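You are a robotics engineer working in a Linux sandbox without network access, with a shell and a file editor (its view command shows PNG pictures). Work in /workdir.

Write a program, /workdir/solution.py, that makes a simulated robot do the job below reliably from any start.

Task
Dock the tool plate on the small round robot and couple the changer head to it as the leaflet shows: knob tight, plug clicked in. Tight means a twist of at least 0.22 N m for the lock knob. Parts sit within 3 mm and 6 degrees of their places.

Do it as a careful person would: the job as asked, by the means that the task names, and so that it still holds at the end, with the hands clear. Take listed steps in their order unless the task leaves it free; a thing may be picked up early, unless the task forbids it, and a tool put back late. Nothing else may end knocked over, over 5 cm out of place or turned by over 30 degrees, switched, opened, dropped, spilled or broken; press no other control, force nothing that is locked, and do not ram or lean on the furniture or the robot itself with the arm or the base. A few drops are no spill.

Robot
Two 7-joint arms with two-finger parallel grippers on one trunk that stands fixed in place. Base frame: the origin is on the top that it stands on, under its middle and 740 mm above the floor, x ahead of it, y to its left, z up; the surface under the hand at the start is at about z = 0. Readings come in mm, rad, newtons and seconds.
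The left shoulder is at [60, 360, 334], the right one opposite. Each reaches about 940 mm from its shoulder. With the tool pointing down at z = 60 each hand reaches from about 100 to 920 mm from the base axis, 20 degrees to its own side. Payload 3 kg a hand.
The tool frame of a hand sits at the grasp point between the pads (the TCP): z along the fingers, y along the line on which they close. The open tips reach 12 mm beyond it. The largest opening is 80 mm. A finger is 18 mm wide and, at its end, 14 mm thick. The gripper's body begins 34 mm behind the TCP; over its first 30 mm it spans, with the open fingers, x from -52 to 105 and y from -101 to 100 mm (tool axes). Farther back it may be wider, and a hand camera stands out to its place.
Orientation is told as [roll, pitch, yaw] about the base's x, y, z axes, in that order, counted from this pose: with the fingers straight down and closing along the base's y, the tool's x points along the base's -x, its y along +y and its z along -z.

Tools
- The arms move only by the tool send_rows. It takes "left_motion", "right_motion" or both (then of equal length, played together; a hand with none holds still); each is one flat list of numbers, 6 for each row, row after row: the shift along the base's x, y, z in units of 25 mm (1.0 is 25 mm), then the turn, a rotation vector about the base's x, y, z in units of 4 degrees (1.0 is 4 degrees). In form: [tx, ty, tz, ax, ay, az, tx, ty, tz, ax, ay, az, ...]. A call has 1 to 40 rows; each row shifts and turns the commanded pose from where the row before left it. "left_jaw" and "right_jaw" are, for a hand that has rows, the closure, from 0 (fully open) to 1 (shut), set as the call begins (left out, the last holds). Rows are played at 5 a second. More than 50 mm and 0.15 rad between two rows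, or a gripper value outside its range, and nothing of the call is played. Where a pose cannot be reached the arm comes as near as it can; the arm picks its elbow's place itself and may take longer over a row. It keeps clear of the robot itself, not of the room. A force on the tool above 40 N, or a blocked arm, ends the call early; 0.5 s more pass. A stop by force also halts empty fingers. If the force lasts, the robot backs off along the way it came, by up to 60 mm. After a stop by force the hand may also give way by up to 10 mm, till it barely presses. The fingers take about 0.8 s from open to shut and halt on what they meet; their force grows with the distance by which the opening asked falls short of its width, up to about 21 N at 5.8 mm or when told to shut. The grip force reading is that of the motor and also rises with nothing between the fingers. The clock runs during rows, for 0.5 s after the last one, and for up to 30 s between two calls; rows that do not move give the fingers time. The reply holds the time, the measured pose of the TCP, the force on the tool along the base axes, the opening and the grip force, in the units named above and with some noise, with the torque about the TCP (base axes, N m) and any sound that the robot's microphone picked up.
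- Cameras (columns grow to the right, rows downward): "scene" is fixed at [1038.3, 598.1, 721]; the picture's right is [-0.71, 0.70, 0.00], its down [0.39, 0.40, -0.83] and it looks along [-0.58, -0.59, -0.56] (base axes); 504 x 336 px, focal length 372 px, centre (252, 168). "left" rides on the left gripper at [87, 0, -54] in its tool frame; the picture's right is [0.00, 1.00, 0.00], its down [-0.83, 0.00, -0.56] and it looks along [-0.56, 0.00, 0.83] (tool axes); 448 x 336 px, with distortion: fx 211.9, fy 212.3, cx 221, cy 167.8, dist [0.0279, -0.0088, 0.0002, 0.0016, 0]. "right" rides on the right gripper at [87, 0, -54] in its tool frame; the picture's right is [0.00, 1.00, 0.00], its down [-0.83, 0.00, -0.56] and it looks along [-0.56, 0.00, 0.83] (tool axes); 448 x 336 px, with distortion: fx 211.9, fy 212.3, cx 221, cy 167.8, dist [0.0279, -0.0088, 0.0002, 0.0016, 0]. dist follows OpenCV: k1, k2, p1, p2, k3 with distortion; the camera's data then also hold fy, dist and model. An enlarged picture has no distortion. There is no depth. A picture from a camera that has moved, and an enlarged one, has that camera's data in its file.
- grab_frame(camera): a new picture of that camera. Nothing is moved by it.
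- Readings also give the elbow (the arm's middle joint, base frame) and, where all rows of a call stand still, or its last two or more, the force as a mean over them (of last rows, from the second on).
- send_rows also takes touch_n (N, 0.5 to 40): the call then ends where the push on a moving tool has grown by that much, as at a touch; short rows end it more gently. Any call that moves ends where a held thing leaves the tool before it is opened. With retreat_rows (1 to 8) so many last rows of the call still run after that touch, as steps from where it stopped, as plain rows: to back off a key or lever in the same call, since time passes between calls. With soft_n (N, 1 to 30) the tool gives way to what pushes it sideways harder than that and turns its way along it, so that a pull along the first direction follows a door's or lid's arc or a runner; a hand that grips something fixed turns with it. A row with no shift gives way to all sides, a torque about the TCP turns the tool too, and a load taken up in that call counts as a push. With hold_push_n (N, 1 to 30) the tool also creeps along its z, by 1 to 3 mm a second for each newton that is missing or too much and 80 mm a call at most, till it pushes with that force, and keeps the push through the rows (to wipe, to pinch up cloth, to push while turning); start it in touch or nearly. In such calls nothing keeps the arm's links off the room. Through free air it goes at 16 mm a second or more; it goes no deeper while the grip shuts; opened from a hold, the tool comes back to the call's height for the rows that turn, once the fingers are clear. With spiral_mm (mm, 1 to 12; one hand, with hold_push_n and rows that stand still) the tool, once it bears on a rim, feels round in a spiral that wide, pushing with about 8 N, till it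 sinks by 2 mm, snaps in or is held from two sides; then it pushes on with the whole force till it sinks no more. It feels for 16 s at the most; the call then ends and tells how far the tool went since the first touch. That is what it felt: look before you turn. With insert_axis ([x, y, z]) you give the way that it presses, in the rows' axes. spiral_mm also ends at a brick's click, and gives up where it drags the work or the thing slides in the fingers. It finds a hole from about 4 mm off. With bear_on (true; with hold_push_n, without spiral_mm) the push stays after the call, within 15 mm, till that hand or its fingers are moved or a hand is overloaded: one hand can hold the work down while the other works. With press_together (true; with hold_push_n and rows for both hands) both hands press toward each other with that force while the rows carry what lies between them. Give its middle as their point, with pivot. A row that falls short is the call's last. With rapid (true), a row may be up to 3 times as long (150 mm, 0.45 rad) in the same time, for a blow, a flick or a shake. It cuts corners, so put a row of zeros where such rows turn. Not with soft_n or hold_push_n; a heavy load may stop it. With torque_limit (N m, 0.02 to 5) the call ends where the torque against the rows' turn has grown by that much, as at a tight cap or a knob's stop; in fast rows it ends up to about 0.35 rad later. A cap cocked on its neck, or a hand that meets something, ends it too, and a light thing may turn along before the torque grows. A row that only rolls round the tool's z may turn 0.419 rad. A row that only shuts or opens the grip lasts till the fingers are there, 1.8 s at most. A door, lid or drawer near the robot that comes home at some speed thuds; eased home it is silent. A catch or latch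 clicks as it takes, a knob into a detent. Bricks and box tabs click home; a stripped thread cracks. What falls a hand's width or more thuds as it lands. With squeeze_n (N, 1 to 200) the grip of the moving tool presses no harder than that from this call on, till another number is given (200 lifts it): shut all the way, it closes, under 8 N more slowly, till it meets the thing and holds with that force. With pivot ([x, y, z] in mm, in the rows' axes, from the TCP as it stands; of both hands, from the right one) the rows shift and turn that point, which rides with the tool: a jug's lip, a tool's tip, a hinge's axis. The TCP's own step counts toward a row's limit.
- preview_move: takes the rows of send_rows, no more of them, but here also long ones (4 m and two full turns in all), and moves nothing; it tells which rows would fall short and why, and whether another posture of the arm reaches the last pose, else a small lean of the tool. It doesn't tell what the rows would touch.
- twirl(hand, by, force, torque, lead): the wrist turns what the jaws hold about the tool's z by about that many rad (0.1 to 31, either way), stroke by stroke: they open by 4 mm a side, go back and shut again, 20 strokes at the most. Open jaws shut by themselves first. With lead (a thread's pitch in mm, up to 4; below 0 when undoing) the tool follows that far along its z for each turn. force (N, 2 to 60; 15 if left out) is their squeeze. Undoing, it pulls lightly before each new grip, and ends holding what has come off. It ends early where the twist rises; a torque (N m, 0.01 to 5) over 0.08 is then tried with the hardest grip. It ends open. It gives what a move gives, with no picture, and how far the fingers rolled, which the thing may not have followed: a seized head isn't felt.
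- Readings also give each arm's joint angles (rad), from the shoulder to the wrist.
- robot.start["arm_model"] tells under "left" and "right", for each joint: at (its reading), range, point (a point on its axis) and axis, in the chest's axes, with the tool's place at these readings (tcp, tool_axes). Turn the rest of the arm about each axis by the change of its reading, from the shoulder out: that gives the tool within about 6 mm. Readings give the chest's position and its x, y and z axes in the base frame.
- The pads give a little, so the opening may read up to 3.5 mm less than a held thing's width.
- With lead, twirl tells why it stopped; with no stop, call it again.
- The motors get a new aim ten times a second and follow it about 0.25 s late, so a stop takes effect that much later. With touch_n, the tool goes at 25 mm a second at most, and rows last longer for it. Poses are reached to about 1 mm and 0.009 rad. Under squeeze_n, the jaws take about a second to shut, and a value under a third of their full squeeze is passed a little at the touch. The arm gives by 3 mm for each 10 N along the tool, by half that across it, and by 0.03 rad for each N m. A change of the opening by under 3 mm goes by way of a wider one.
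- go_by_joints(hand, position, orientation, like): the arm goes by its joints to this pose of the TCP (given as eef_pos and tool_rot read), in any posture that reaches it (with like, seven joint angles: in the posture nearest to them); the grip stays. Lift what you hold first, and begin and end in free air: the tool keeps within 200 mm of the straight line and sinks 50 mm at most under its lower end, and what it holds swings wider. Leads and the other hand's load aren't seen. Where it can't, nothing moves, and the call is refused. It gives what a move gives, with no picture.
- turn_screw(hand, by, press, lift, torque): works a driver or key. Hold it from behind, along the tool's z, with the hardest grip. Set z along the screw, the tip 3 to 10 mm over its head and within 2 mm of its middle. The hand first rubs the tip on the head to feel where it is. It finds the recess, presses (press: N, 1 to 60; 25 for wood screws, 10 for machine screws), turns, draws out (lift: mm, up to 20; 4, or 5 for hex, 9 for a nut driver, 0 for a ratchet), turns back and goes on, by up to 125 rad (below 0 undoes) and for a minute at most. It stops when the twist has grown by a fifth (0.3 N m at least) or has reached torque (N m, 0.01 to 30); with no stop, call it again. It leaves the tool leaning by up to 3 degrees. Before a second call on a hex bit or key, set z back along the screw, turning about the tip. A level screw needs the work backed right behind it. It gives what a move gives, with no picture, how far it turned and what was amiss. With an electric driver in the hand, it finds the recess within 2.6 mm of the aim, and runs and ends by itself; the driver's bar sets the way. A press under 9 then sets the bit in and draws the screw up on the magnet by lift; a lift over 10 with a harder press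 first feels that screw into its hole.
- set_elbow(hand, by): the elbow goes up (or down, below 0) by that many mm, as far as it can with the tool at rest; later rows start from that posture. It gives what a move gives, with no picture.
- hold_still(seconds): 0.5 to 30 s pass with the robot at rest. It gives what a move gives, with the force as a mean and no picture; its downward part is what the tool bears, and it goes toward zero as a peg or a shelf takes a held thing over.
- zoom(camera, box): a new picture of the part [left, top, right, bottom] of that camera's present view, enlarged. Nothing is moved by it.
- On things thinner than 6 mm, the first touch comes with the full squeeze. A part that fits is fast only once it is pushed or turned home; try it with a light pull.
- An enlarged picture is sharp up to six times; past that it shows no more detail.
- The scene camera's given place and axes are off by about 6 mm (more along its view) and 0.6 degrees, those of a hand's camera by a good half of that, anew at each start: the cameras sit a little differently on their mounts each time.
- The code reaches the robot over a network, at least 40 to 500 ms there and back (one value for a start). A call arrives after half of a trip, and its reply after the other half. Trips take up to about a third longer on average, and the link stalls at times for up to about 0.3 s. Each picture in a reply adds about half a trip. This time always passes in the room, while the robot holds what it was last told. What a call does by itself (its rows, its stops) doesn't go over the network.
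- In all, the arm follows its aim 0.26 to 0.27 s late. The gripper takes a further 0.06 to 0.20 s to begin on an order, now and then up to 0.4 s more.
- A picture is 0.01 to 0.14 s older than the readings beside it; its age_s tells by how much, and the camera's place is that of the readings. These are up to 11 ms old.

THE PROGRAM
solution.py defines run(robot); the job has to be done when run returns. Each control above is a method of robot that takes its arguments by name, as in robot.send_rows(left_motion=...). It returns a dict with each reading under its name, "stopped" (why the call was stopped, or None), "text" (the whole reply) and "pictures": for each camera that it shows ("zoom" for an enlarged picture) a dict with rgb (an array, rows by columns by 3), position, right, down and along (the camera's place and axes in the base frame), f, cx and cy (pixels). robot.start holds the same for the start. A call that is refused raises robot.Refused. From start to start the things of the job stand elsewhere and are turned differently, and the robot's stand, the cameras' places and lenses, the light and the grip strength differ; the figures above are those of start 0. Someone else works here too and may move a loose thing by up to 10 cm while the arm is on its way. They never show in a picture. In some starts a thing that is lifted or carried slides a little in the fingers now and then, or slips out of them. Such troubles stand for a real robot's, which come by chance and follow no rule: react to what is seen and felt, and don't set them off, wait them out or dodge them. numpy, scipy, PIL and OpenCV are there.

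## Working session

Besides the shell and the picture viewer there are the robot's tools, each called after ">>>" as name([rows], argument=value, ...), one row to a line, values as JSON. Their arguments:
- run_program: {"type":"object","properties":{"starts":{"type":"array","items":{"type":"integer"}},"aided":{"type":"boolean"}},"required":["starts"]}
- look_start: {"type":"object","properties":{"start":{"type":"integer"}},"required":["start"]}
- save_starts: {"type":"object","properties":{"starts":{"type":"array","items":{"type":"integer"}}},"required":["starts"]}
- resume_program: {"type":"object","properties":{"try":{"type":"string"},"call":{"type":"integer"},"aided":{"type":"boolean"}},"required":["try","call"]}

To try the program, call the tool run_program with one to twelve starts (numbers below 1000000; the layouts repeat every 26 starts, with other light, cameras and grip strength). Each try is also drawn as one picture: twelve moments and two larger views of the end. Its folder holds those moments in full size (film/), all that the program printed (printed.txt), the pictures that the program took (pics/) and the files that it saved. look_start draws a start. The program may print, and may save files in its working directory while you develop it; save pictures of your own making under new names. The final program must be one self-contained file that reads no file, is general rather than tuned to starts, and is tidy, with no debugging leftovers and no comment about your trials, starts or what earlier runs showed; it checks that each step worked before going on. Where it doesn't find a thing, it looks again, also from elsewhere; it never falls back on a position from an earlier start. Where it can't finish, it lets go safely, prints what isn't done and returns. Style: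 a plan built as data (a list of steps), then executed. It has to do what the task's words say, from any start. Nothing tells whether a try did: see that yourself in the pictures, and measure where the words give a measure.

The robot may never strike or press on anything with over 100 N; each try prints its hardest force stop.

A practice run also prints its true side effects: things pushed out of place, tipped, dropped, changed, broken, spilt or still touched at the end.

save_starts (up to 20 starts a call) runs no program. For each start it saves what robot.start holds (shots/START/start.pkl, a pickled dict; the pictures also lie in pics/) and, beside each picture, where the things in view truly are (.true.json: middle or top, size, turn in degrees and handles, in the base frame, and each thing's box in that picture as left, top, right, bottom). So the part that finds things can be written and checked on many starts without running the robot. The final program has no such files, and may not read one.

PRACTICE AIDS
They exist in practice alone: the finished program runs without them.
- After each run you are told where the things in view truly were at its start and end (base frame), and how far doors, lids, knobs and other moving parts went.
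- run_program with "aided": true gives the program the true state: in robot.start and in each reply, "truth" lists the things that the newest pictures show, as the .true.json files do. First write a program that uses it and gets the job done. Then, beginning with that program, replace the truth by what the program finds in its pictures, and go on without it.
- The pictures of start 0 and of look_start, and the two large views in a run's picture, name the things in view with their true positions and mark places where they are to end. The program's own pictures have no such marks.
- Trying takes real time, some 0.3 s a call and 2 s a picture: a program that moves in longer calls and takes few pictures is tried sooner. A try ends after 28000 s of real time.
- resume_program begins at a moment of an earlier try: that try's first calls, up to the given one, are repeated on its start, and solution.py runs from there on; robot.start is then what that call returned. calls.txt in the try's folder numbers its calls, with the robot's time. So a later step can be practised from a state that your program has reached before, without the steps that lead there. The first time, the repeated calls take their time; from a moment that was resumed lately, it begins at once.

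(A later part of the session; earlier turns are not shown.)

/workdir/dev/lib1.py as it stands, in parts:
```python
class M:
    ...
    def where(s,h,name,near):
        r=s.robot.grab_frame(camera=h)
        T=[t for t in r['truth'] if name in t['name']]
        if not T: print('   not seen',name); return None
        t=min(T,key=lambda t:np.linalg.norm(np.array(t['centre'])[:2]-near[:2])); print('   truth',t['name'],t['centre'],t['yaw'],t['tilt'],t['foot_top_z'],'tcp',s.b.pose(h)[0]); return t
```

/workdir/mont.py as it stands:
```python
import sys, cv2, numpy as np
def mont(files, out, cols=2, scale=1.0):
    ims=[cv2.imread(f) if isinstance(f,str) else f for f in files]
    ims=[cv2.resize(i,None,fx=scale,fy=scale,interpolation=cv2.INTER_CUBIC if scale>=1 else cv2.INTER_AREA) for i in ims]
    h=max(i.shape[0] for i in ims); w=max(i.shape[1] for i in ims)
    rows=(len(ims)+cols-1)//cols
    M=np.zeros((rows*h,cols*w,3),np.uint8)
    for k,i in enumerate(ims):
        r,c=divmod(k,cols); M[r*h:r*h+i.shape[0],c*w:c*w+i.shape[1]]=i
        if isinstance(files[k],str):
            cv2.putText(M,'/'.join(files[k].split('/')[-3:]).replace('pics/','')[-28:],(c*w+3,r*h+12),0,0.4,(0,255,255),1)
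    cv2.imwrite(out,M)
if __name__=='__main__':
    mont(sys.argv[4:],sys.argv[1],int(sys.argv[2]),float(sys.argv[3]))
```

View /workdir/v/a.png

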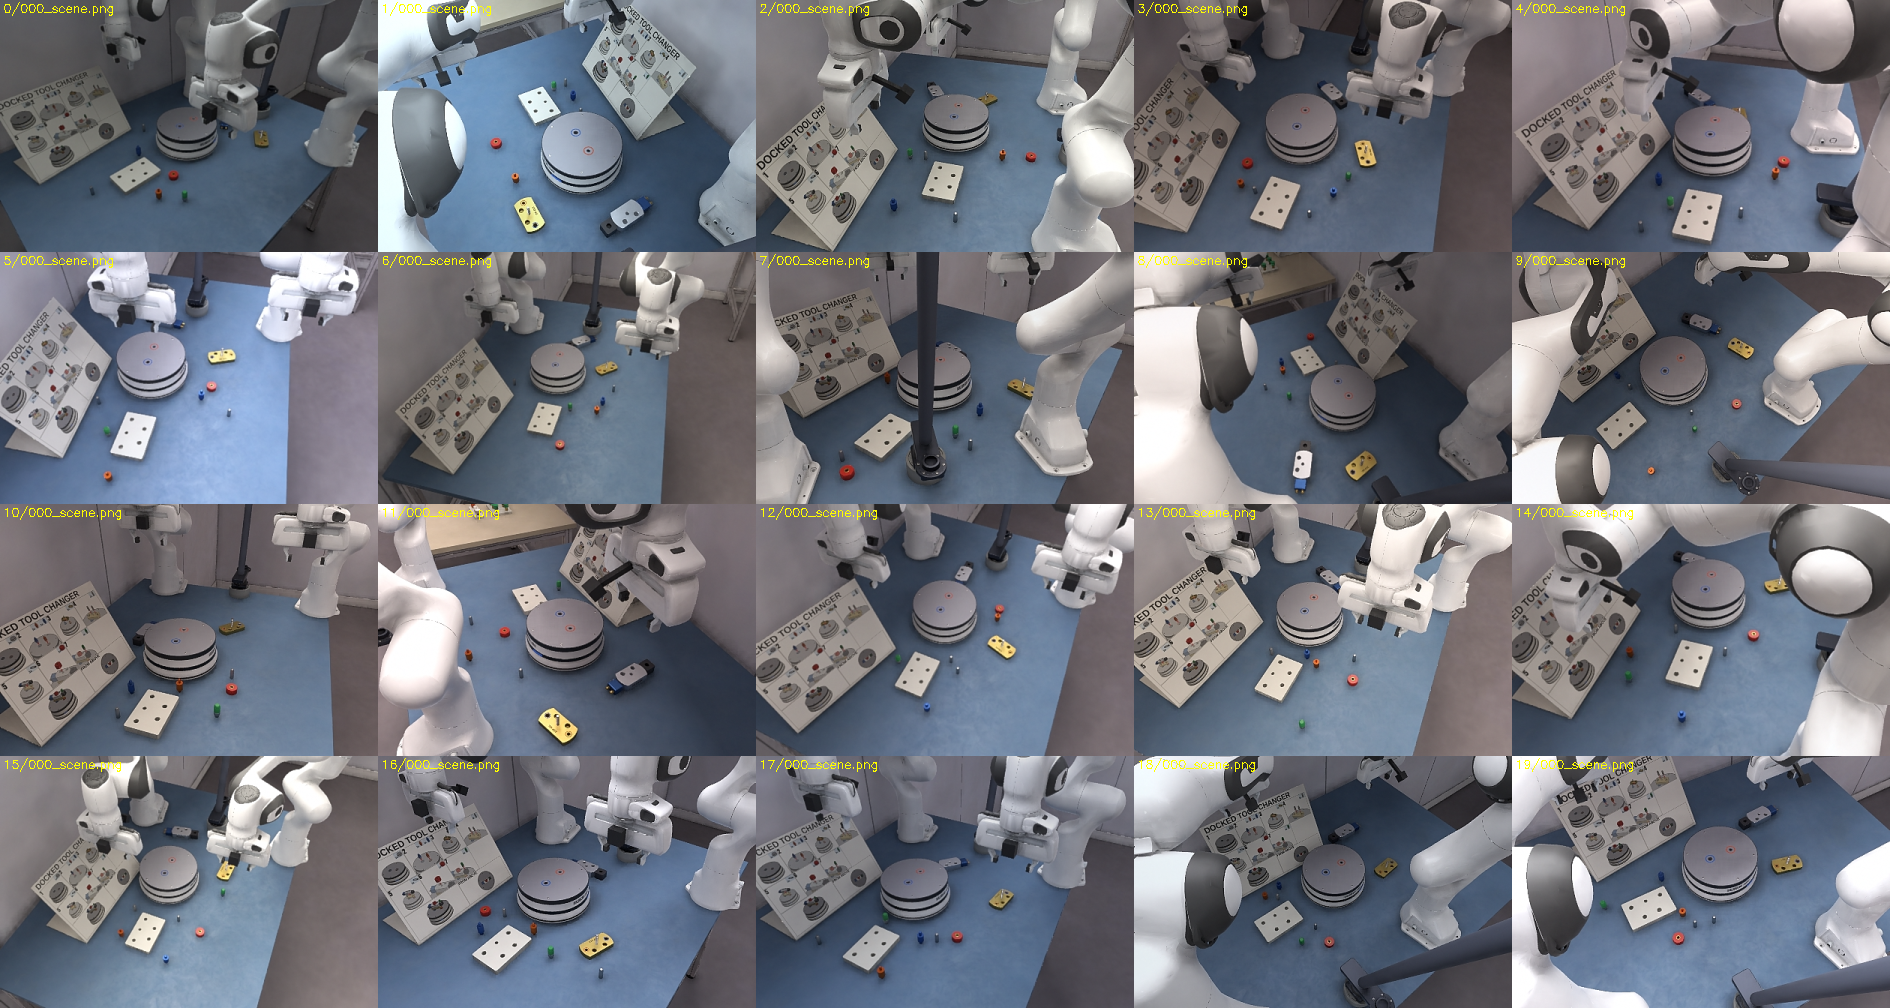

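```bash
cd /workdir; grep -v truth runs/008_start12/printed.txt | sed -n 2,34p | cut -c1-150; python3 - <<'E'
import pickle
for r in ('003_start3','004_start3','006_start3'):
    L=pickle.load(open('runs/%s/log.pkl'%r,'rb')); print(r,' '.join('%d:%s/%s'%(i,l['tag'],l['h'][0]) for i,l in enumerate(L)))
import json
for t in json.load(open('shots/3/pics/000_scene.true.json'))['things']: print(t['name'],t['centre'],t['yaw'])
E
```

```text
blue
  l [462.7 296.6 270. ] err [-0.2 -1.7  0.2] [0.  0.1 0. ]  F [-0.6, 0.0, 0.3] [0.02, 0.02, 0.0] w 80.0 4.6 []
  l [773.  25. 270.] err [-0.8  2.8 -1.2] [-0.   0.3  0.1]  F [-0.1, 0.4, 1.1] [0.0, 0.03, -0.01] w 40.1 7.7 []
  l [773.  25. 170.] err [1.4 2.1 0.3] [-0.   0.2  0.2]  F [-0.3, 0.1, 0.1] [-0.01, -0.01, -0.01] w 40.1 9.6 []
  l [773.  25.  79.] err [-0.1  0.3  1.5] [0.  0.3 0.2]  F [0.4, 0.3, -0.4] [0.01, -0.03, -0.04] w 40.1 11.7 []
  l [773.  25.  79.] err [-1.  -0.1  0.7] [0.  0.3 0.2]  F [0.1, -0.6, 0.2] [0.02, 0.01, -0.04] w 40.1 13.3 []
  l [773.  25.  74.] err [0.2 0.3 0.2] [0.  0.3 0.2]  F [0.3, 0.1, 0.7] [0.01, -0.02, -0.01] w 40.1 14.9 []
  l [773.  25.  29.] err [ 0.6 -0.6  0.2] [0.  0.3 0.2]  F [0.4, 0.3, 0.7] [0.0, -0.03, -0.01] w 40.1 17.6 []
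  l [773.2  24.8  29.1] err [ 0.3 -0.4  0.1] [0.  0.3 0.2]  F [-0.7, -0.1, -0.2] [0.0, 0.0, -0.03] w 19.4 19.6 []
  l [773.  25. 270.] err [-1.2 -3.1 -1.5] [0.  0.3 0.2]  F [-0.7, 0.0, -1.1] [0.0, 0.01, 0.01] w 19.4 23.0 []
  l [438. -80. 270.] err [ 1.   1.  -0.7] [-0.1 -0.2 -0.2]  F [-0.4, 0.3, 0.2] [-0.01, -0.01, 0.0] w 19.4 26.9 []
  l [438. -80. 133.] err [ 2.7 -0.4  2. ] [-0.1 -0.1 -0.2]  F [-0.4, 0.5, -0.7] [0.01, -0.03, 0.01] w 19.4 28.6 []
  l [438. -80. 133.] err [0.6 0.8 0.2] [-0.  -0.1 -0.2]  F [0.8, -0.4, -0.4] [0.02, 0.0, -0.04] w 19.4 29.7 []
  l [438. -80. 133.] err [-0.2  0.3 -1.1] [-0.  -0.1 -0.2]  F [-0.3, -0.5, 0.3] [0.02, -0.02, -0.02] w 19.4 30.9 []
  l [438. -80. 109.] err [0.3 0.2 8.6] [-0.1 -0.3 -0.2] stopped in row 11 (left hand): the force on the tool changed by as muc F [2.7, 0.1, -0.3] [-0.
   expected 117 at [438.3 -79.8 117.6]
  l [438.  -80.  117.6] err [-2.   0.4 -0.5] [-0.  -0.2 -0.2]  F [0.4, -0.4, -0.4] [-0.03, 0.03, -0.02] w 36.3 37.0 []
  l [438. -80. 167.] err [-0.9 -1.5 -0.7] [-0.  -0.2 -0.2]  F [-0.4, -0.6, 0.0] [0.03, 0.0, -0.01] w 36.3 38.4 []
  l [438. -80. 270.] err [-0.9  0.7 -1.8] [-0.  -0.3 -0.2]  F [0.1, -0.2, 0.0] [0.0, -0.03, -0.04] w 36.3 40.4 []
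orange
  l [437.7 -79.8 270. ] err [-0.6  0.5 -1.1] [-0.  -0.2 -0.2]  F [0.6, 0.4, 0.2] [0.03, 0.01, -0.04] w 36.3 41.4 []
  l [324. 113. 270.] err [ 0.3  0.3 -0.3] [-0.3 -0.1 -0.3]  F [0.6, 0.3, 0.4] [-0.03, -0.02, 0.03] w 40.3 44.1 []
  l [324. 113. 170.] err [0.5 0.8 0. ] [-0.1 -0.  -0.1]  F [0.2, 0.2, -0.5] [0.01, -0.01, 0.01] w 40.3 46.1 []
  l [324. 113.  79.] err [1.1 0.3 1.7] [ 0.1  0.1 -0.1]  F [0.0, 0.1, 0.0] [-0.02, 0.01, 0.02] w 40.3 48.0 []
  l [324. 113.  79.] err [ 0.  -0.2  0.7] [-0.   0.1 -0.1]  F [-0.9, -0.2, 0.5] [0.03, -0.03, -0.04] w 40.3 49.7 []
  l [324. 113.  74.] err [ 0.  -0.3  0.4] [ 0.1  0.1 -0.1]  F [0.2, 0.2, -0.4] [-0.01, -0.02, 0.01] w 40.3 51.5 []
  l [324. 113.  29.] err [-0.3  0.1 -0.6] [-0.   0.1 -0. ]  F [-0.1, -1.1, -0.2] [0.01, -0.02, 0.03] w 40.3 54.1 []
  l [323.9 113.   28.8] err [-0.2  0.2 -0.3] [-0.   0.1 -0. ]  F [0.4, -0.2, 0.1] [0.04, -0.01, 0.02] w 19.4 56.2 []
  l [324. 113. 270.] err [-0.3  0.6  0.4] [-0.   0.1 -0.1]  F [0.1, -0.5, -0.1] [0.01, -0.02, 0.0] w 19.4 58.9 []
  l [362. -80. 270.] err [-0.5 -0.8 -0.2] [ 0.1 -0.  -0.1]  F [-0.1, 0.2, -1.1] [-0.04, 0.02, -0.01] w 19.4 63.0 []
  l [362. -80. 133.] err [-1.1  0.2 -0.5] [ 0.1 -0.1 -0.1]  F [0.2, 0.1, 0.6] [0.0, -0.01, -0.04] w 19.4 64.7 []
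  l [362. -80. 133.] err [ 0.4 -0.2  0.5] [ 0.1 -0.  -0.1]  F [-0.1, 0.2, -0.4] [-0.01, -0.02, 0.03] w 19.4 65.8 []
  l [362. -80. 109.] err [0.  0.2 7.9] [ 0.1 -0.  -0.1] stopped in row 13 (left hand): the force on the tool changed by as muc F [0.3, 0.7, 0.3] [-0.0
003_start3 0:/r 1:plate/l 2:plate/l 3:plate/l 4:plate/l 5:plate/l 6:rob/l 7:rob/l 8:rob/l 9:rob/l 10:rob/l 11:head/l 12:head/l 13:head/l 14:head/l 15:head/l 16:head/l 17:head/l 18:head/l 19:plug/l 20:blue/l 21:pin/l 22:pin/l 23:orange/l 24:knob/l
004_start3 0:plug/l 1:blue/l 2:pin/l 3:plate/l 4:/l
006_start3 0:hand/l 1:hand/l 2:hand/l 3:hand/l 4:hand/l 5:hand/l 6:hand/r 7:hand/r 8:hand/r 9:hand/r 10:hand/r 11:hand/r 12:hand/l 13:hand/l 14:hand/l 15:hand/l 16:hand/l 17:hand/l 18:hand/l 19:hand/l 20:hand/l 21:hand/l 22:hand/l 23:hand/l 24:hand/l 25:hand/r 26:hand/r 27:hand/r 28:hand/r 29:hand/r 30:hand/r 31:hand/l 32:hand/l 33:hand/l 34:hand/l 35:hand/l 36:hand/l 37:hand/r 38:hand/r 39:hand/r 40:hand/r 41:hand/r 42:hand/r
blue rest post [689.0, 96.0, 25.0] -78.0
orange rest post [754.0, -186.0, 25.0] -28.0
oval tool plate [507.0, 152.0, 27.0] -153.0
guide pin [757.0, -137.0, 18.0] -165.0
guide pin [776.0, 49.0, 18.0] -31.0
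changer head [269.0, -46.0, 13.0] 54.0
lock knob [672.0, -208.0, 9.0] 147.0
code plug [620.0, 123.0, 22.0] -131.0
leaflet [741.0, -386.0, 133.0] -173.0
small round robot [500.0, -80.0, 50.0] -180.0
peg holder [770.0, -60.0, 9.0] -180.0
```

```bash
mkdir -p /workdir/src; cd /workdir; cat > src/1_geometry.py <<'E'
"""Dock the tool plate on the round robot and couple the changer head to it.

Lengths are in mm and angles in degrees, in the robot's base frame, unless a name says otherwise.
A pose is a 4 x 4 matrix. A hand's state is (x, y, z, yaw, pitch): its fingers always close level.
"""
import itertools
from dataclasses import dataclass, field
from functools import lru_cache

import cv2
import numpy as np
from scipy.ndimage import gaussian_filter1d
from scipy.optimize import least_squares
from scipy.spatial import ConvexHull
from scipy.spatial.distance import cdist
from scipy.spatial.transform import Rotation


class Trouble(Exception):
    """Something did not work out; the step may be tried again."""


# ------------------------------------------------------------------------------------ geometry

UP = np.array([0.0, 0.0, 1.0])
TOOL_DOWN = np.diag([-1.0, 1.0, -1.0, 1.0])


def pose(place=(0, 0, 0), yaw=0.0, pitch=0.0, roll=0.0):
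    matrix = np.eye(4)
    matrix[:3, :3] = Rotation.from_euler("xyz", [roll, pitch, yaw], degrees=True).as_matrix()
    matrix[:3, 3] = place
    return matrix


def tool_poses(states):
    """The tool's poses for an array of hand states."""
    states = np.reshape(states, (-1, 5))
    matrices = np.tile(np.eye(4), (len(states), 1, 1))
    matrices[:, :3, :3] = Rotation.from_euler("yz", states[:, [4, 3]], degrees=True).as_matrix()
    matrices[:, :3, 3] = states[:, :3]
    return matrices @ TOOL_DOWN


def state_of(tool):
    """The hand state nearest to a pose of the tool."""
    turn = (tool @ TOOL_DOWN)[:3, :3]
    angles = np.degrees([np.arctan2(-turn[0, 1], turn[1, 1]), np.arctan2(-turn[2, 0], turn[2, 2])])
    return np.r_[tool[:3, 3], angles]


def nudge(offsets):
    """A small motion, given as a shift and a rotation vector."""
    matrix = np.eye(4)
    matrix[:3, :3] = cv2.Rodrigues(np.radians(offsets[3:]))[0]
    matrix[:3, 3] = offsets[:3]
    return matrix


def inverse(matrix):
    return np.linalg.inv(matrix)


def moved(matrix, points):
    return np.asarray(points, float) @ matrix[:3, :3].T + matrix[:3, 3]


def length(vectors):
    return np.linalg.norm(vectors, axis=-1)


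def unit(vectors):
    return vectors / np.maximum(length(vectors), 1e-9)[..., None]


def heading(vector):
    return np.degrees(np.arctan2(vector[..., 1], vector[..., 0]))


def direction(yaw):
    return np.array([np.cos(np.radians(yaw)), np.sin(np.radians(yaw)), 0.0])


def wrapped(angle):
    return (angle + 180) % 360 - 180


def angle_between(first, second):
    return float(np.degrees(np.arccos(np.clip(first @ second, -1, 1))))


def thinned(points, step):
    """Indices of about one point for each cube of the given size."""
    return np.unique(np.floor(points / step + 0.37).astype(int), axis=0, return_index=True)[1]


E
cat > src/2_shapes.py <<'E'
# -------------------------------------------------------------------------------------- shapes

class Solid:
    """A convex piece of one colour."""

    def __init__(self, colour, *corners):
        self.colour = colour
        self.hull = ConvexHull(np.vstack(corners))
        self.corners = self.hull.points[self.hull.vertices]
        self.planes = np.unique(self.hull.equations.round(4) + 0.0, axis=0)

    def edges(self, step):
        """Rows of: a point on an edge, the edge's direction, the normals of its two faces."""
        hull, rows = self.hull, []
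        for face, others in enumerate(hull.neighbors):
            for other in others[others > face]:
                first, second = hull.equations[[face, other], :3]
                if first @ second < 0.99999:
                    a, b = hull.points[np.intersect1d(hull.simplices[face], hull.simplices[other])]
                    count = max(1, round(length(b - a) / step))
                    rows += [np.r_[a + (b - a) * (i + 0.5) / count, unit(b - a), first, second]
                             for i in range(count)]
        return np.array(rows)

    def faces(self, step):
        """Rows of: a point on the surface, the normal there."""
        rows = []
        for (a, b, c), plane in zip(self.hull.points[self.hull.simplices], self.hull.equations):
            count = int(2 * max(length(b - a), length(c - a)) / step) + 1
            u, v = (np.mgrid[:count, :count].reshape(2, -1, 1) + 1 / 3) / count
            points = (a + u * (b - a) + v * (c - a))[(u + v)[:, 0] < 1]
            rows.append(np.c_[points, np.tile(plane[:3], (len(points), 1))])
        rows = np.vstack(rows)
        return rows[thinned(rows[:, :3], step)]

    def distance(self, points):
        """How far points lie outside: exact over a face, too small beside an edge."""
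        return (points @ self.planes[:, :3].T + self.planes[:, 3]).max(-1)

    def hides(self, points, eye):
        height = points @ self.planes[:, :3].T + self.planes[:, 3] + 0.3
        climb = (eye - points) @ self.planes[:, :3].T
        crossing = -height / np.where(np.abs(climb) < 1e-9, 1e-9, climb)
        enter = np.where(climb < 0, crossing, 0).max(1)
        return enter < np.where(climb >= 0, crossing, 1).min(1)


@dataclass
class Mark:
    """A ring on a top face, or the mouth of a hole (no inner radius, no colour)."""
    centre: tuple
    outer: float
    inner: float = 0.0
    colour: str = ""


class Shape:
    """A thing's solids and marks, with points on its edges and faces. Its foot is at z = 0."""

    def __init__(self, solids, marks=(), step=2.5):
        self.solids, self.marks = solids, marks
        self.corners = np.vstack([solid.corners for solid in solids])
        low, high = self.corners.min(0), self.corners.max(0)
        self.size, self.middle = high - low, (low + high) / 2
        self.radius = length(self.corners - self.middle).max()
        edges, faces, colours = [solid.edges(step) for solid in solids], [], []
        for solid in solids:
            rows = solid.faces(step)
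            for mark in marks:
                rows = rows[length(rows[:, :3] - mark.centre) > mark.outer + 1]
            faces.append(rows)
            colours += [solid.colour] * len(rows)
        for mark in marks:
            out, up = circle(1, 0, 28), np.tile(UP, (28, 1))
            edges += [np.c_[mark.centre + radius * out, np.cross(up, out), up, up]
                      for radius in (mark.inner, mark.outer) if radius]
            if mark.colour:
                faces.append(np.c_[mark.centre + (mark.inner + mark.outer) / 2 * out, up])
                colours += [mark.colour] * 28
        self.edges, self.faces, self.colours = np.vstack(edges), np.vstack(faces), np.array(colours)
        skin = np.vstack([self.corners, self.edges[:, :3], self.faces[:, :3]])
        self.skin = skin[thinned(skin, max(step, 4))]

    def distance(self, points):
        return np.min([solid.distance(points) for solid in self.solids], axis=0)

    def hides(self, points, eye):
        return np.any([solid.hides(points, eye) for solid in self.solids], axis=0)


def circle(radius, z, count=32):
    return np.array([radius * direction(360 * i / count) + z * UP for i in range(count)])


def box(x, y, z):
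    return np.array(list(itertools.product(x, y, z)), float)


def turned(colour, *profile, count=32):
    """A round solid from pairs of radius and height."""
    return Solid(colour, *[circle(radius, z, count) for radius, z in profile])


def oval(colour, radius, half_width, height):
    """A disc with two flat sides."""
    limit = np.degrees(np.arcsin(half_width / radius))
    rim = np.array([side * radius * direction(a) for a in np.linspace(-limit, limit, 13) for side in (1, -1)])
    return Solid(colour, rim, rim + height * UP)


def rest_post(colour, spigot, pin):
    return Shape([turned(colour, (spigot - 1.2, 0), (spigot, 1.5), (spigot, 12)),
                  turned(colour, (10, 12), (10, 36)),
                  turned(colour, (pin, 36), (pin, 45), (pin - 1.5, 49))])


@lru_cache(None)
def hand_shape(opening):
    """The gripper with its camera, in the tool's frame."""
    gap = opening / 2
    fingers = [Solid("", box((-9, 9), (side * gap, side * (gap + 14)), (-8, 12)),
                     box((-10.5, 10.5), (side * (gap + 13), side * (gap + 28)), (-34,))) for side in (1, -1)]
    palm = Solid("", box((-19, 19), (-101, 101), (-34,)), box((-32, 32), (-103, 103), (-85, -110)))
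    sensor = Solid("", box((-52, -20), (-16, 16), (-78, -42)))
    camera = Solid("", box((72, 114), (-15, 15), (-86, -45)), box((30,), (-10, 10), (-140, -100)))
    return Shape(fingers + [palm, sensor, camera], step=12)


PIN_HOLES = [(-20, 15), (20, 15)]
SHAPES = {
    "round robot": Shape(
        [turned("grey", (121, 92), (121, 100), count=72), turned("", (126, 0), (126, 88), count=72)],
        [Mark((-38, 0, 100), 14.95, 12, "blue"), Mark((38, 0, 100), 14.95, 12, "orange")], step=10),
    "blue post": rest_post("blue", 6, 5),
    "orange post": rest_post("orange", 5, 3.5),
    "plate": Shape(
        [oval("gold", 51.6, 26.8, 16), turned("", (3.8, 16), (3.8, 54), count=16)],
        [Mark((-38, 0, 16), 8.4, 6.7, "blue"), Mark((38, 0, 16), 8.4, 6.7, "orange")]
        + [Mark((*hole, 16), 7.3) for hole in PIN_HOLES], step=3),
    "pin": Shape([turned("steel", (5, 0), (6, 1), (6, 30), (3.5, 36))]),
    "head": Shape(
        [oval("grey", 45.6, 26.7, 26), Solid("blue", box((-75, -46), (-16, 16), (0, 24))),
         Solid("black", box((46, 82), (-18, 18), (0, 26)))],
        [Mark((0, 0, 26), 5.5), Mark((64, 0, 26), 7.3)] + [Mark((*hole, 26), 7.3) for hole in PIN_HOLES], step=3),
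    "knob": Shape([turned("red", (18, 0), (18, 18))], [Mark((0, 0, 18), 7, 4.2, "gold")]),
    "plug": Shape([turned("", (6, 0), (6, 10)), turned("", (9, 10), (9, 14)),
                   turned("green", (9, 14), (9, 35), (5, 43))]),
    "holder": Shape([Solid("white", box((-75, 75), (-50, 50), (0, 18)))], step=8),
    "leaflet": Shape([Solid("white", box((-210, 210), (-96, -94), (0,)), box((-210, 210), (94, 96), (265,)))],
                     step=14),
}


@dataclass
class Thing:
    """A shape at a pose."""
    name: str
    pose: np.ndarray
    shape: Shape = None
    score: float = 0.0

    def __post_init__(self):
        self.shape = self.shape or SHAPES[self.name]

    @property
    def middle(self):
        return moved(self.pose, self.shape.middle)

    @property
    def skin(self):
        return moved(self.pose, self.shape.skin)

    def at(self, new_pose):
        return Thing(self.name, new_pose, self.shape, self.score)

    def distance(self, points):
        return self.shape.distance(moved(inverse(self.pose), points))

    def hides(self, points, eye):
        back = inverse(self.pose)
        return self.shape.hides(moved(back, points), moved(back, eye))


E
cat > src/3_vision.py <<'E'
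# -------------------------------------------------------------------------------------- vision

class View:
    """A picture with its camera. `mount` is that camera's shared correction, `hand` what it rides on."""

    def __init__(self, picture, mount, hand=None):
        self.rgb = np.asarray(picture["rgb"], np.float32)
        self.size = np.array(self.rgb.shape[1::-1])
        self.mount, self.hand = mount, hand
        self.given = np.eye(4)
        axes = np.array([picture["right"], picture["down"], picture["along"]], float).T
        self.given[:3, :3] = Rotation.from_matrix(axes).as_matrix()
        self.given[:3, 3] = picture["position"]
        self.focal = np.array([picture["f"], picture.get("fy", picture["f"])], float)
        self.centre = np.array([picture["cx"], picture["cy"]], float) - 0.5

    @property
    def pose(self):
        return self.given @ nudge(self.mount)

    @property
    def eye(self):
        return self.pose[:3, 3]

    def project(self, points, camera=None):
        camera = self.pose if camera is None else camera
        local = (points - camera[:3, 3]) @ camera[:3, :3]
        return self.centre + self.focal * local[..., :2] / np.maximum(local[..., 2:], 1e-3)

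    def at_height(self, pixels, z):
        """Where the rays through these pixels meet a level."""
        flat = (np.asarray(pixels, float) - self.centre) / self.focal
        rays = np.concatenate([flat, np.ones_like(flat[..., :1])], -1) @ self.pose[:3, :3].T
        return self.eye + rays * (z - self.eye[2]) / np.minimum(rays[..., 2:], -1e-3)

    def scale(self, point):
        """Pixels for each mm at that point."""
        return self.focal[0] / max((point - self.eye) @ self.pose[:3, 2], 1)

    def shows(self, points, others=()):
        pixels = self.project(points)
        seen = ((pixels > 2) & (pixels < self.size - 3)).all(1)
        for other in [*others, *([self.hand] if self.hand else [])]:
            if seen.any():
                seen[seen] = ~other.hides(points[seen], self.eye)
        return seen


def outline(thing, view, others=()):
    """The edge points that a view should show: in the thing's frame, as pixels, with their normals."""
    edges = thing.shape.edges
    eye = moved(inverse(thing.pose), view.eye)
    sight = unit(eye - edges[:, :3])
    first, second = ((edges[:, i:i + 3] * sight).sum(1) for i in (6, 9))
    bend = (edges[:, 6:9] * edges[:, 9:]).sum(1)
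    creased = (np.minimum(first, second) > 0) & ((bend < 0.5) | (bend > 0.99999))
    edges = edges[(first * second < 0) | creased]
    edges = edges[view.shows(moved(thing.pose, edges[:, :3]), [thing, *others])]
    pixels = view.project(moved(thing.pose, edges[:, :3]))
    along = unit(view.project(moved(thing.pose, edges[:, :3] + 0.05 * edges[:, 3:6])) - pixels)
    return edges[:, :3], pixels, along[:, ::-1] * (1, -1)


def sample(image, pixels):
    pixels = pixels.astype(np.float32)
    return cv2.remap(image, pixels[..., 0], pixels[..., 1], cv2.INTER_LINEAR, borderMode=cv2.BORDER_REPLICATE)


def nearest_edges(view, pixels, normals, reach):
    """For each pixel: the distance along its normal to the clearest edge nearby, and how clear that is."""
    steps = np.arange(-reach - 2, reach + 2.01, 0.5)
    profile = sample(view.rgb, pixels[:, None] + steps[:, None] * normals[:, None])
    slope = length(gaussian_filter1d(profile, 1.6, axis=1, order=1))[:, 3:-3]
    steps = steps[3:-3]
    before, here, after = slope[:, :-2], slope[:, 1:-1], slope[:, 2:]
    peaks = np.where((here >= before) & (here > after), here, 0)
    best = (np.sqrt(peaks) * np.exp(-0.7 * (steps[1:-1] / reach) ** 2)).argmax(1)
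    before, peak, after = (values[np.arange(len(best)), best] for values in (before, peaks, after))
    fraction = np.clip(0.25 * (before - after) / np.minimum(before - 2 * peak + after, -1e-6), -0.25, 0.25)
    contrast = peak / (profile.mean((1, 2)) + 25)
    return steps[best + 1] + fraction, np.clip((contrast - 0.006) / 0.02, 0, 1)


def refine(thing, views, slack, others=(), axes=None, reaches=(5, 3, 2), mount_slack=np.zeros(6)):
    """Fit a thing's edges to pictures. Its score is the share of edges found where they should be.

    `slack` tells how far it may shift along and turn about `axes` (the base's if left out);
    `mount_slack` does the same for the camera's mount, which is then corrected too.
    """
    frame = np.eye(4) if axes is None else axes.copy()
    frame[:3, 3] = thing.middle
    before, after = frame, inverse(frame) @ thing.pose
    slack = np.r_[slack, mount_slack].astype(float)
    free, values, mount = slack > 0, np.zeros(12), views[0].mount.copy()
    for reach in reaches:
        current, matches = thing.at(before @ nudge(values[:6]) @ after), []
        for view in views:
            points, pixels, normals = outline(current, view, others)
            if len(points):
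                shifts, weights = nearest_edges(view, pixels, normals, reach)
                matches.append((view, points, pixels + shifts[:, None] * normals, normals, weights))
        if sum(len(match[1]) for match in matches) < 12:
            return Thing(thing.name, thing.pose, thing.shape)

        def misses():
            placed, shift = before @ nudge(values[:6]) @ after, values[6:] if free[6:].any() else None
            return np.concatenate([
                ((view.project(moved(placed, points), None if shift is None else view.given @ nudge(mount + shift))
                  - found) * normals).sum(1) for view, points, found, normals, _ in matches])

        def residuals(guess):
            values[free] = guess
            miss = misses() / (reach / 4)
            return np.r_[np.sqrt(weights * np.log1p(miss ** 2)) * np.sign(miss), 2 * guess / slack[free]]

        weights = np.concatenate([match[4] for match in matches])
        values[free] = least_squares(residuals, values[free] + 1e-3, x_scale=slack[free], max_nfev=12,
                                     diff_step=None).x
        if free[6:].any():
            views[0].mount[:] = mount + values[6:]
    score = float(np.mean(weights * np.exp(-0.5 * misses() ** 2)))
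    return Thing(thing.name, before @ nudge(values[:6]) @ after, thing.shape, score)


E
cat > dev/core.py <<'E'
import glob,pickle,json,time,sys
sys.path.insert(0,'/workdir')
for f in sorted(glob.glob('/workdir/src/*.py')): exec(compile(open(f).read(),f,'exec'))
from mont import mont
def overlay(view,things,others=(),k=2,crop=None,label=None):
    im=cv2.resize(view.rgb[...,::-1].astype(np.uint8),None,fx=k,fy=k,interpolation=cv2.INTER_CUBIC)
    for t in things:
        _,px,_=outline(t,view,[o for o in list(others)+list(things) if o is not t])
        for u in px: cv2.circle(im,(int(((u[0]+.5)*k-.5)*16),int(((u[1]+.5)*k-.5)*16)),12,(0,255,0) if 'plug' not in t.name else (255,0,255),-1,cv2.LINE_AA,4)
    if crop is not None:
        c=(view.project(things[0].middle)*k).astype(int); im=cv2.getRectSubPix(im,(2*crop,2*crop),(float(c[0]),float(c[1])))
    if label: cv2.putText(im,label,(4,16),0,.5,(0,255,255),1)
    return im
def tp(l):
    T=np.eye(4); T[:3,:3]=l['R']; T[:3,3]=l['p']; return T
E
cat > dev/s1.py <<'E'
exec(open('dev/core.py').read())
mt=np.array([-0.85,0.45,-3.7,*np.degrees([.0041,.0052,.0005])])
L3=pickle.load(open('runs/003_start3/log.pkl','rb')); L4=pickle.load(open('runs/004_start3/log.pkl','rb'))
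V=lambda l:View(l['pic'],mt)
ims=[]
for name,c,ls in [('plug',(620,123),[L4[0],L3[19]]),('blue post',(689,96),[L4[1],L3[20]]),('pin',(776,49),[L4[2],L3[21]]),('orange post',(754,-186),[L3[23]]),('knob',(672,-208),[L3[24]])]:
    vs=[V(l) for l in ls]
    t0=time.time(); t=refine(Thing(name,pose((*c,0))),vs,[3,3,0,0,0,0],reaches=(10,5,3,2)); print(name,t.pose[:3,3].round(2),round(t.score,2),time.time()-t0)
    ims+=[overlay(v,[t],crop=300) for v in vs]
mont(ims,'v/a.png',4,.8)
E
python3 dev/s1.py
```

```text
plug [619.38 122.25   0.  ] 0.45 0.06354594230651855
blue post [688.74  94.71   0.  ] 0.81 0.06364965438842773
pin [775.21  48.51   0.  ] 0.73 0.061043500900268555
orange post [ 753.4  -186.77    0.  ] 0.94 0.03693079948425293
knob [ 671.79 -208.72    0.  ] 0.37 0.04737281799316406
```

View /workdir/v/a.png

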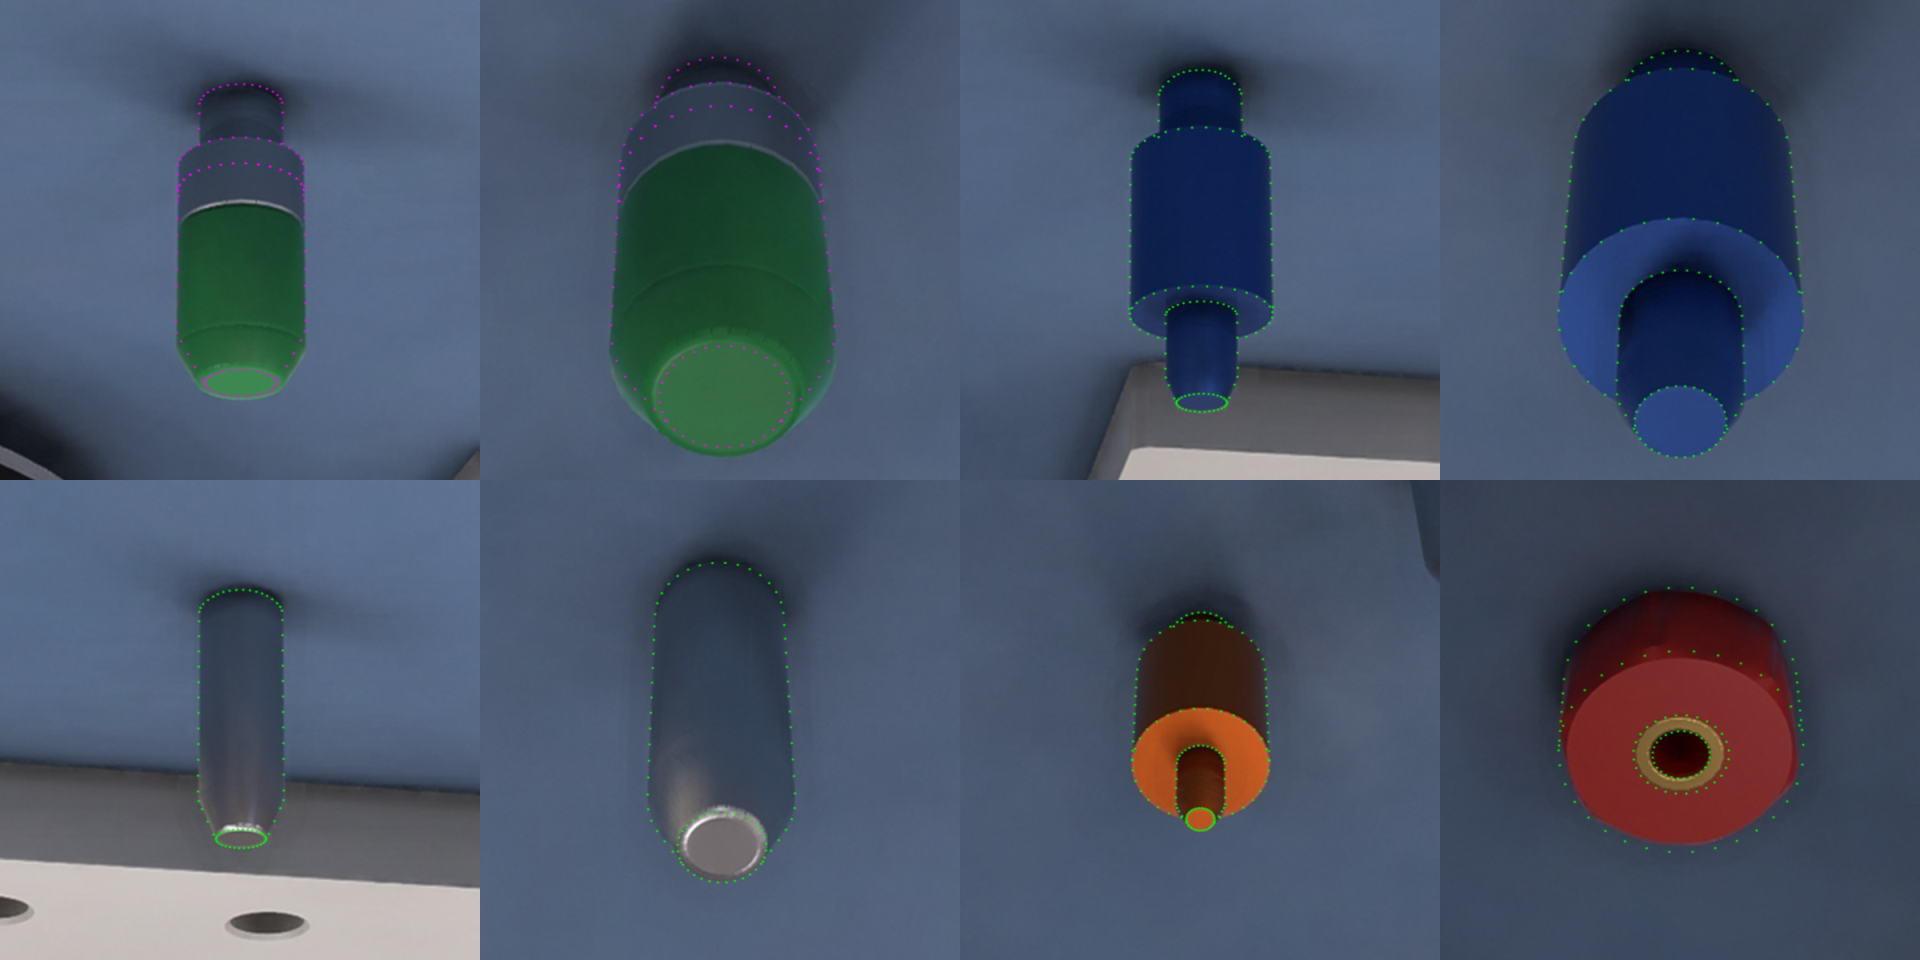

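```bash
cd /workdir; cat > dev/s2.py <<'E'
exec(open('dev/core.py').read())
mt=np.array([-0.85,0.45,-3.7,*np.degrees([.0041,.0052,.0005])])
L3=pickle.load(open('runs/003_start3/log.pkl','rb')); L4=pickle.load(open('runs/004_start3/log.pkl','rb')); L5=pickle.load(open('runs/005_start3/log.pkl','rb'))
V=lambda l:View(l['pic'],mt)
def tune(name,build,p,T,vs,slack,steps=(1,.5,.25,.12)):
    p=np.array(p,float)
    def sc(p,T,re=True):
        t=Thing(name,T,build(p))
        if re: t=refine(t,vs,slack,reaches=(6,3,2))
        tot=0;n=0
        for v in vs:
            _,px,nn=outline(t,v)
            if len(px)==0: continue
            s,w=nearest_edges(v,px,nn,5); tot+=(w*np.exp(-.5*(s/1.5)**2)).sum(); n+=len(s)
        return tot/n,t
    best,t=sc(p,T)
    for st in steps:
        for i in range(len(p)):
            for sg in (1,-1):
                while True:
                    q=p.copy(); q[i]+=sg*st; s,_=sc(q,t.pose,False)
                    if s>best+1e-4: best,p=s,q
                    else: break
        best,t=sc(p,t.pose)
    print(name,p.round(2),round(best,2),t.pose[:3,3].round(2),heading(t.pose[:2,0]).round(2)); return t
ims=[]
vs=[V(L4[0]),V(L3[19])]
t=tune('plug',lambda p:Shape([turned("", (p[0], 0),(6,1.2), (6, p[1])), turned("", (p[2], p[1]), (p[2], p[3])),turned("green", (p[4], p[3]), (p[4], p[5]), (p[6], p[7]))]),[5,10,9,20,8.9,37,6,43],pose((619.4,122.3,0)),vs,[3,3,0,0,0,0]); ims+=[overlay(v,[t],crop=330) for v in vs]
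vs=[V(L3[24])]
t=tune('knob',lambda p:Shape([turned("red", (p[0], 0),(p[1],2),(p[1],16), (p[2], 18))], [Mark((0, 0, 18), p[3], p[4], "gold")]),[17,17.6,17,6.5,4],pose((671.8,-208.7,0)),vs,[3,3,0,0,0,0]); ims+=[overlay(v,[t],crop=330) for v in vs]
vs=[V(l) for l in L3[11:19]]
t=tune('head',lambda p:Shape([oval("grey", p[0], p[1], 26), Solid("blue", box((p[2], -44), (-p[3], p[3]), (p[4], p[5]))),Solid("black", box((p[6], p[7]), (-p[8], p[8]), (p[9], p[10])))],[Mark((0, 0, 26), p[11]), Mark((p[12], 0, p[10]), p[13])] + [Mark((*hole, 26), p[14]) for hole in PIN_HOLES], step=3),[45.6,26.7,-75,16,1,24,46,82,18,0,26,5.5,64,7.3,7.3],pose((269.5,-45.5,0),54),vs,[3,3,0,0,0,3],steps=(2,1,.5,.2)); ims+=[overlay(v,[t]) for v in vs]
mont(ims,'v/a.png',4,.55)
E
time python3 dev/s2.py
```

```text
plug [ 6.25  9.87  9.   20.13  8.9  37.12  5.75 43.25] 0.89 [619.42 122.26   0.  ] 0.0
knob [17.25 16.97 16.62  6.38  4.37] 0.92 [ 671.53 -208.74    0.  ] 0.0
head [ 45.8  26.7 -75.4  16.8   0.   21.1  45.7  81.8  17.8   0.6  26.    5.5
  64.    7.3   7.3] 0.85 [270.   -44.67   0.  ] 54.17
real	0m43.671s
user	0m43.681s
sys	0m0.232s
```

View /workdir/v/a.png

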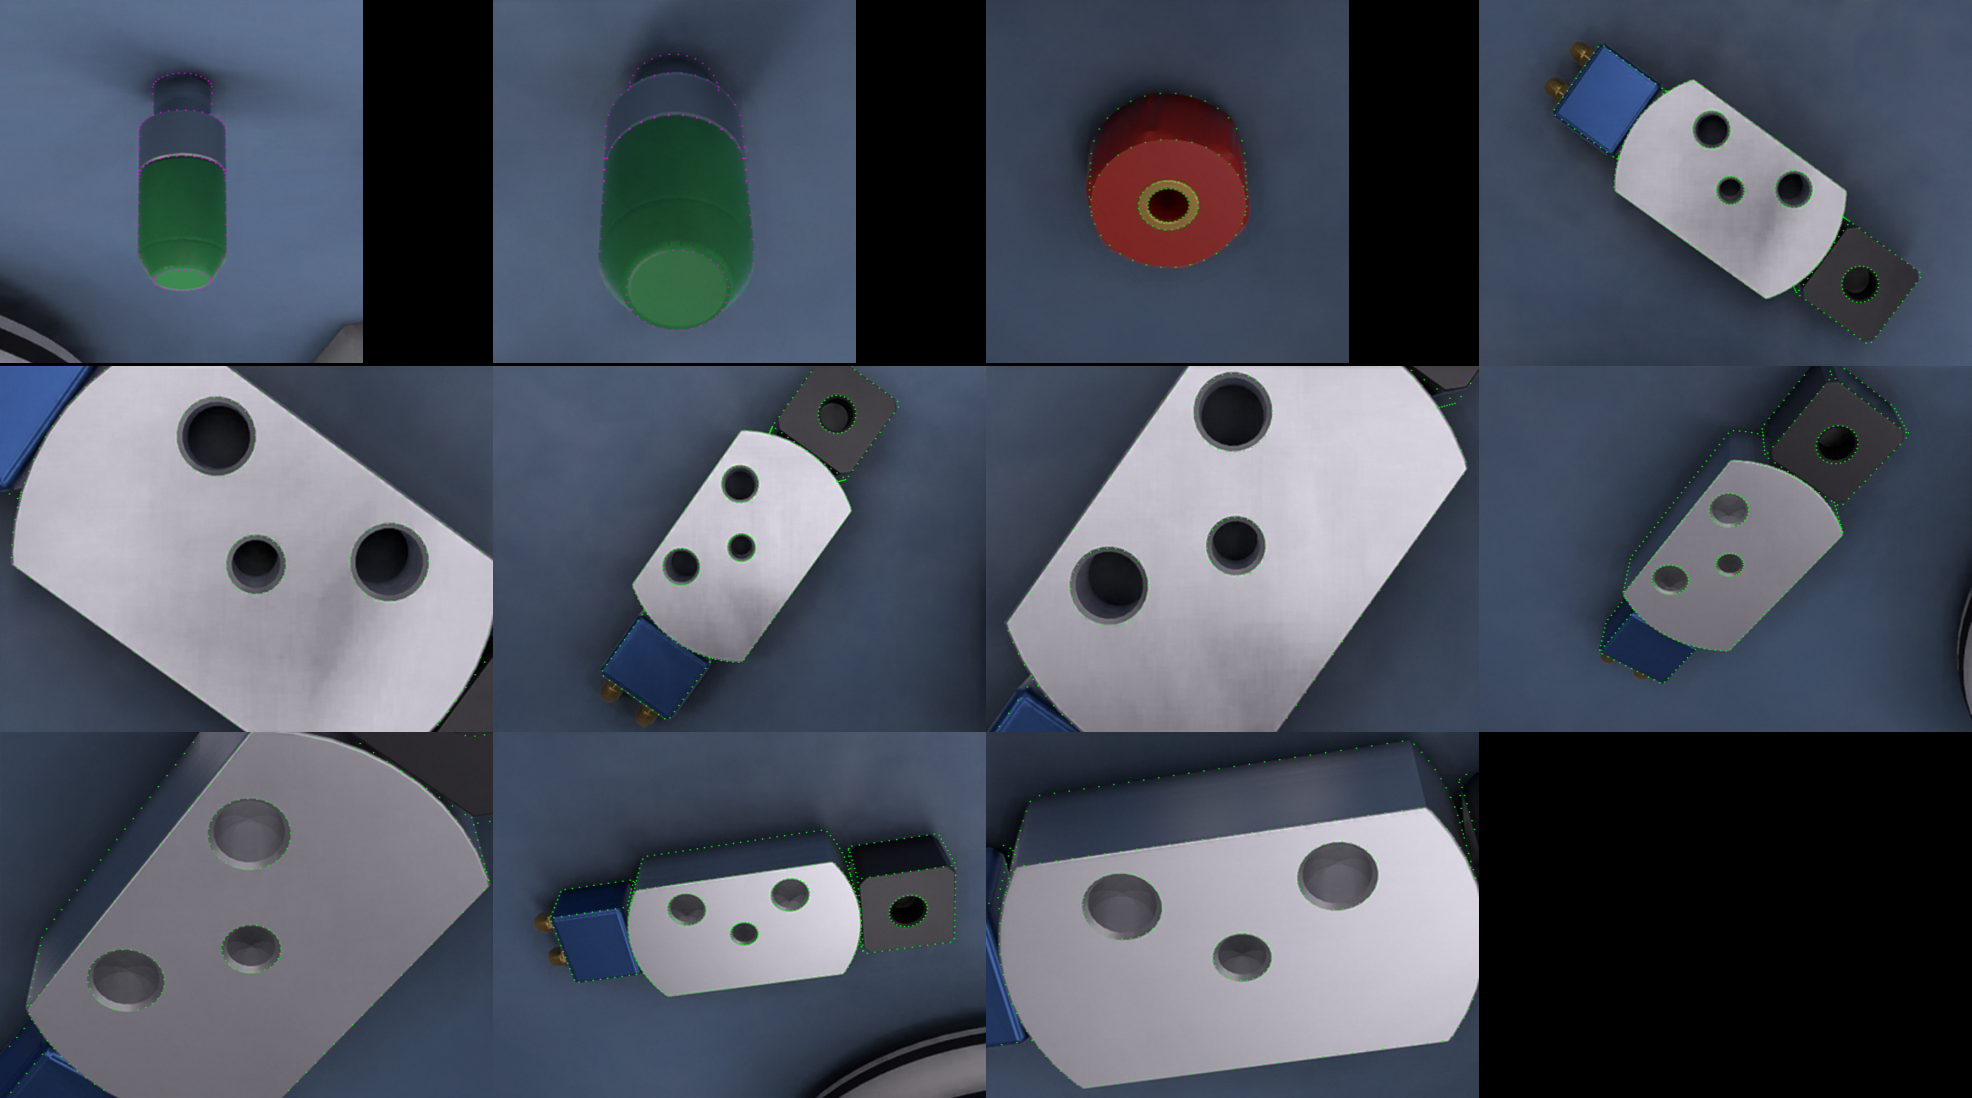

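```bash
cd /workdir; python3 - <<'E'
import re
s=open('src/2_shapes.py').read()
a=s.index('    "head": Shape('); b=s.index('    "holder"')
s=s[:a]+'''    "head": Shape(
        [oval("grey", 45.8, 26.7, 26), Solid("blue", box((-75.5, -45), (-16.8, 16.8), (0, 21.5))),
         Solid("black", box((45.7, 81.8), (-17.8, 17.8), (0, 26)))],
        [Mark((0, 0, 26), 5.5), Mark((64, 0, 26), 7.3)] + [Mark((*hole, 26), 7.3) for hole in PIN_HOLES], step=3),
    "knob": Shape([turned("red", (17.2, 0), (16.7, 18))], [Mark((0, 0, 18), 6.4, 4.4, "gold")]),
    "plug": Shape([turned("", (5.5, 0), (6, 1), (6, 10)), turned("", (9, 10), (9, 20.1)),
                   turned("green", (8.9, 20.1), (8.9, 37.1), (5.8, 43.2))]),
'''+s[b:]
s=s.replace('''                     step=14),
}''','''                     step=14),
    "mast": Shape([turned("", (55, 0), (55, 50)), Solid("", box((-130, 70), (-35, 35), (50, 115))),
                   Solid("", box((-110, -50), (-25, 25), (115, 800)))], step=14),
    "arm base": Shape([turned("", (80, 0), (70, 400)), Solid("", box((-155, 0), (-95, 95), (0, 110)))], step=20),
}''')
open('src/2_shapes.py','w').write(s)
E
cat > dev/s3.py <<'E'
exec(open('dev/core.py').read())
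ims=[]
for i in (7,9,18,19,6,12):
    s=pickle.load(open('shots/%d/start.pkl'%i,'rb')); v=View(s['pictures']['scene'],np.zeros(6)); v.rgb=255*(v.rgb/255)**.7
    ims.append(overlay(v,[Thing('mast',pose()),Thing('arm base',pose((60,360,0))),Thing('arm base',pose((60,-360,0)))]))
mont(ims,'v/a.png',3,.62)
E
python3 dev/s3.py
```

```text
(no output)
```

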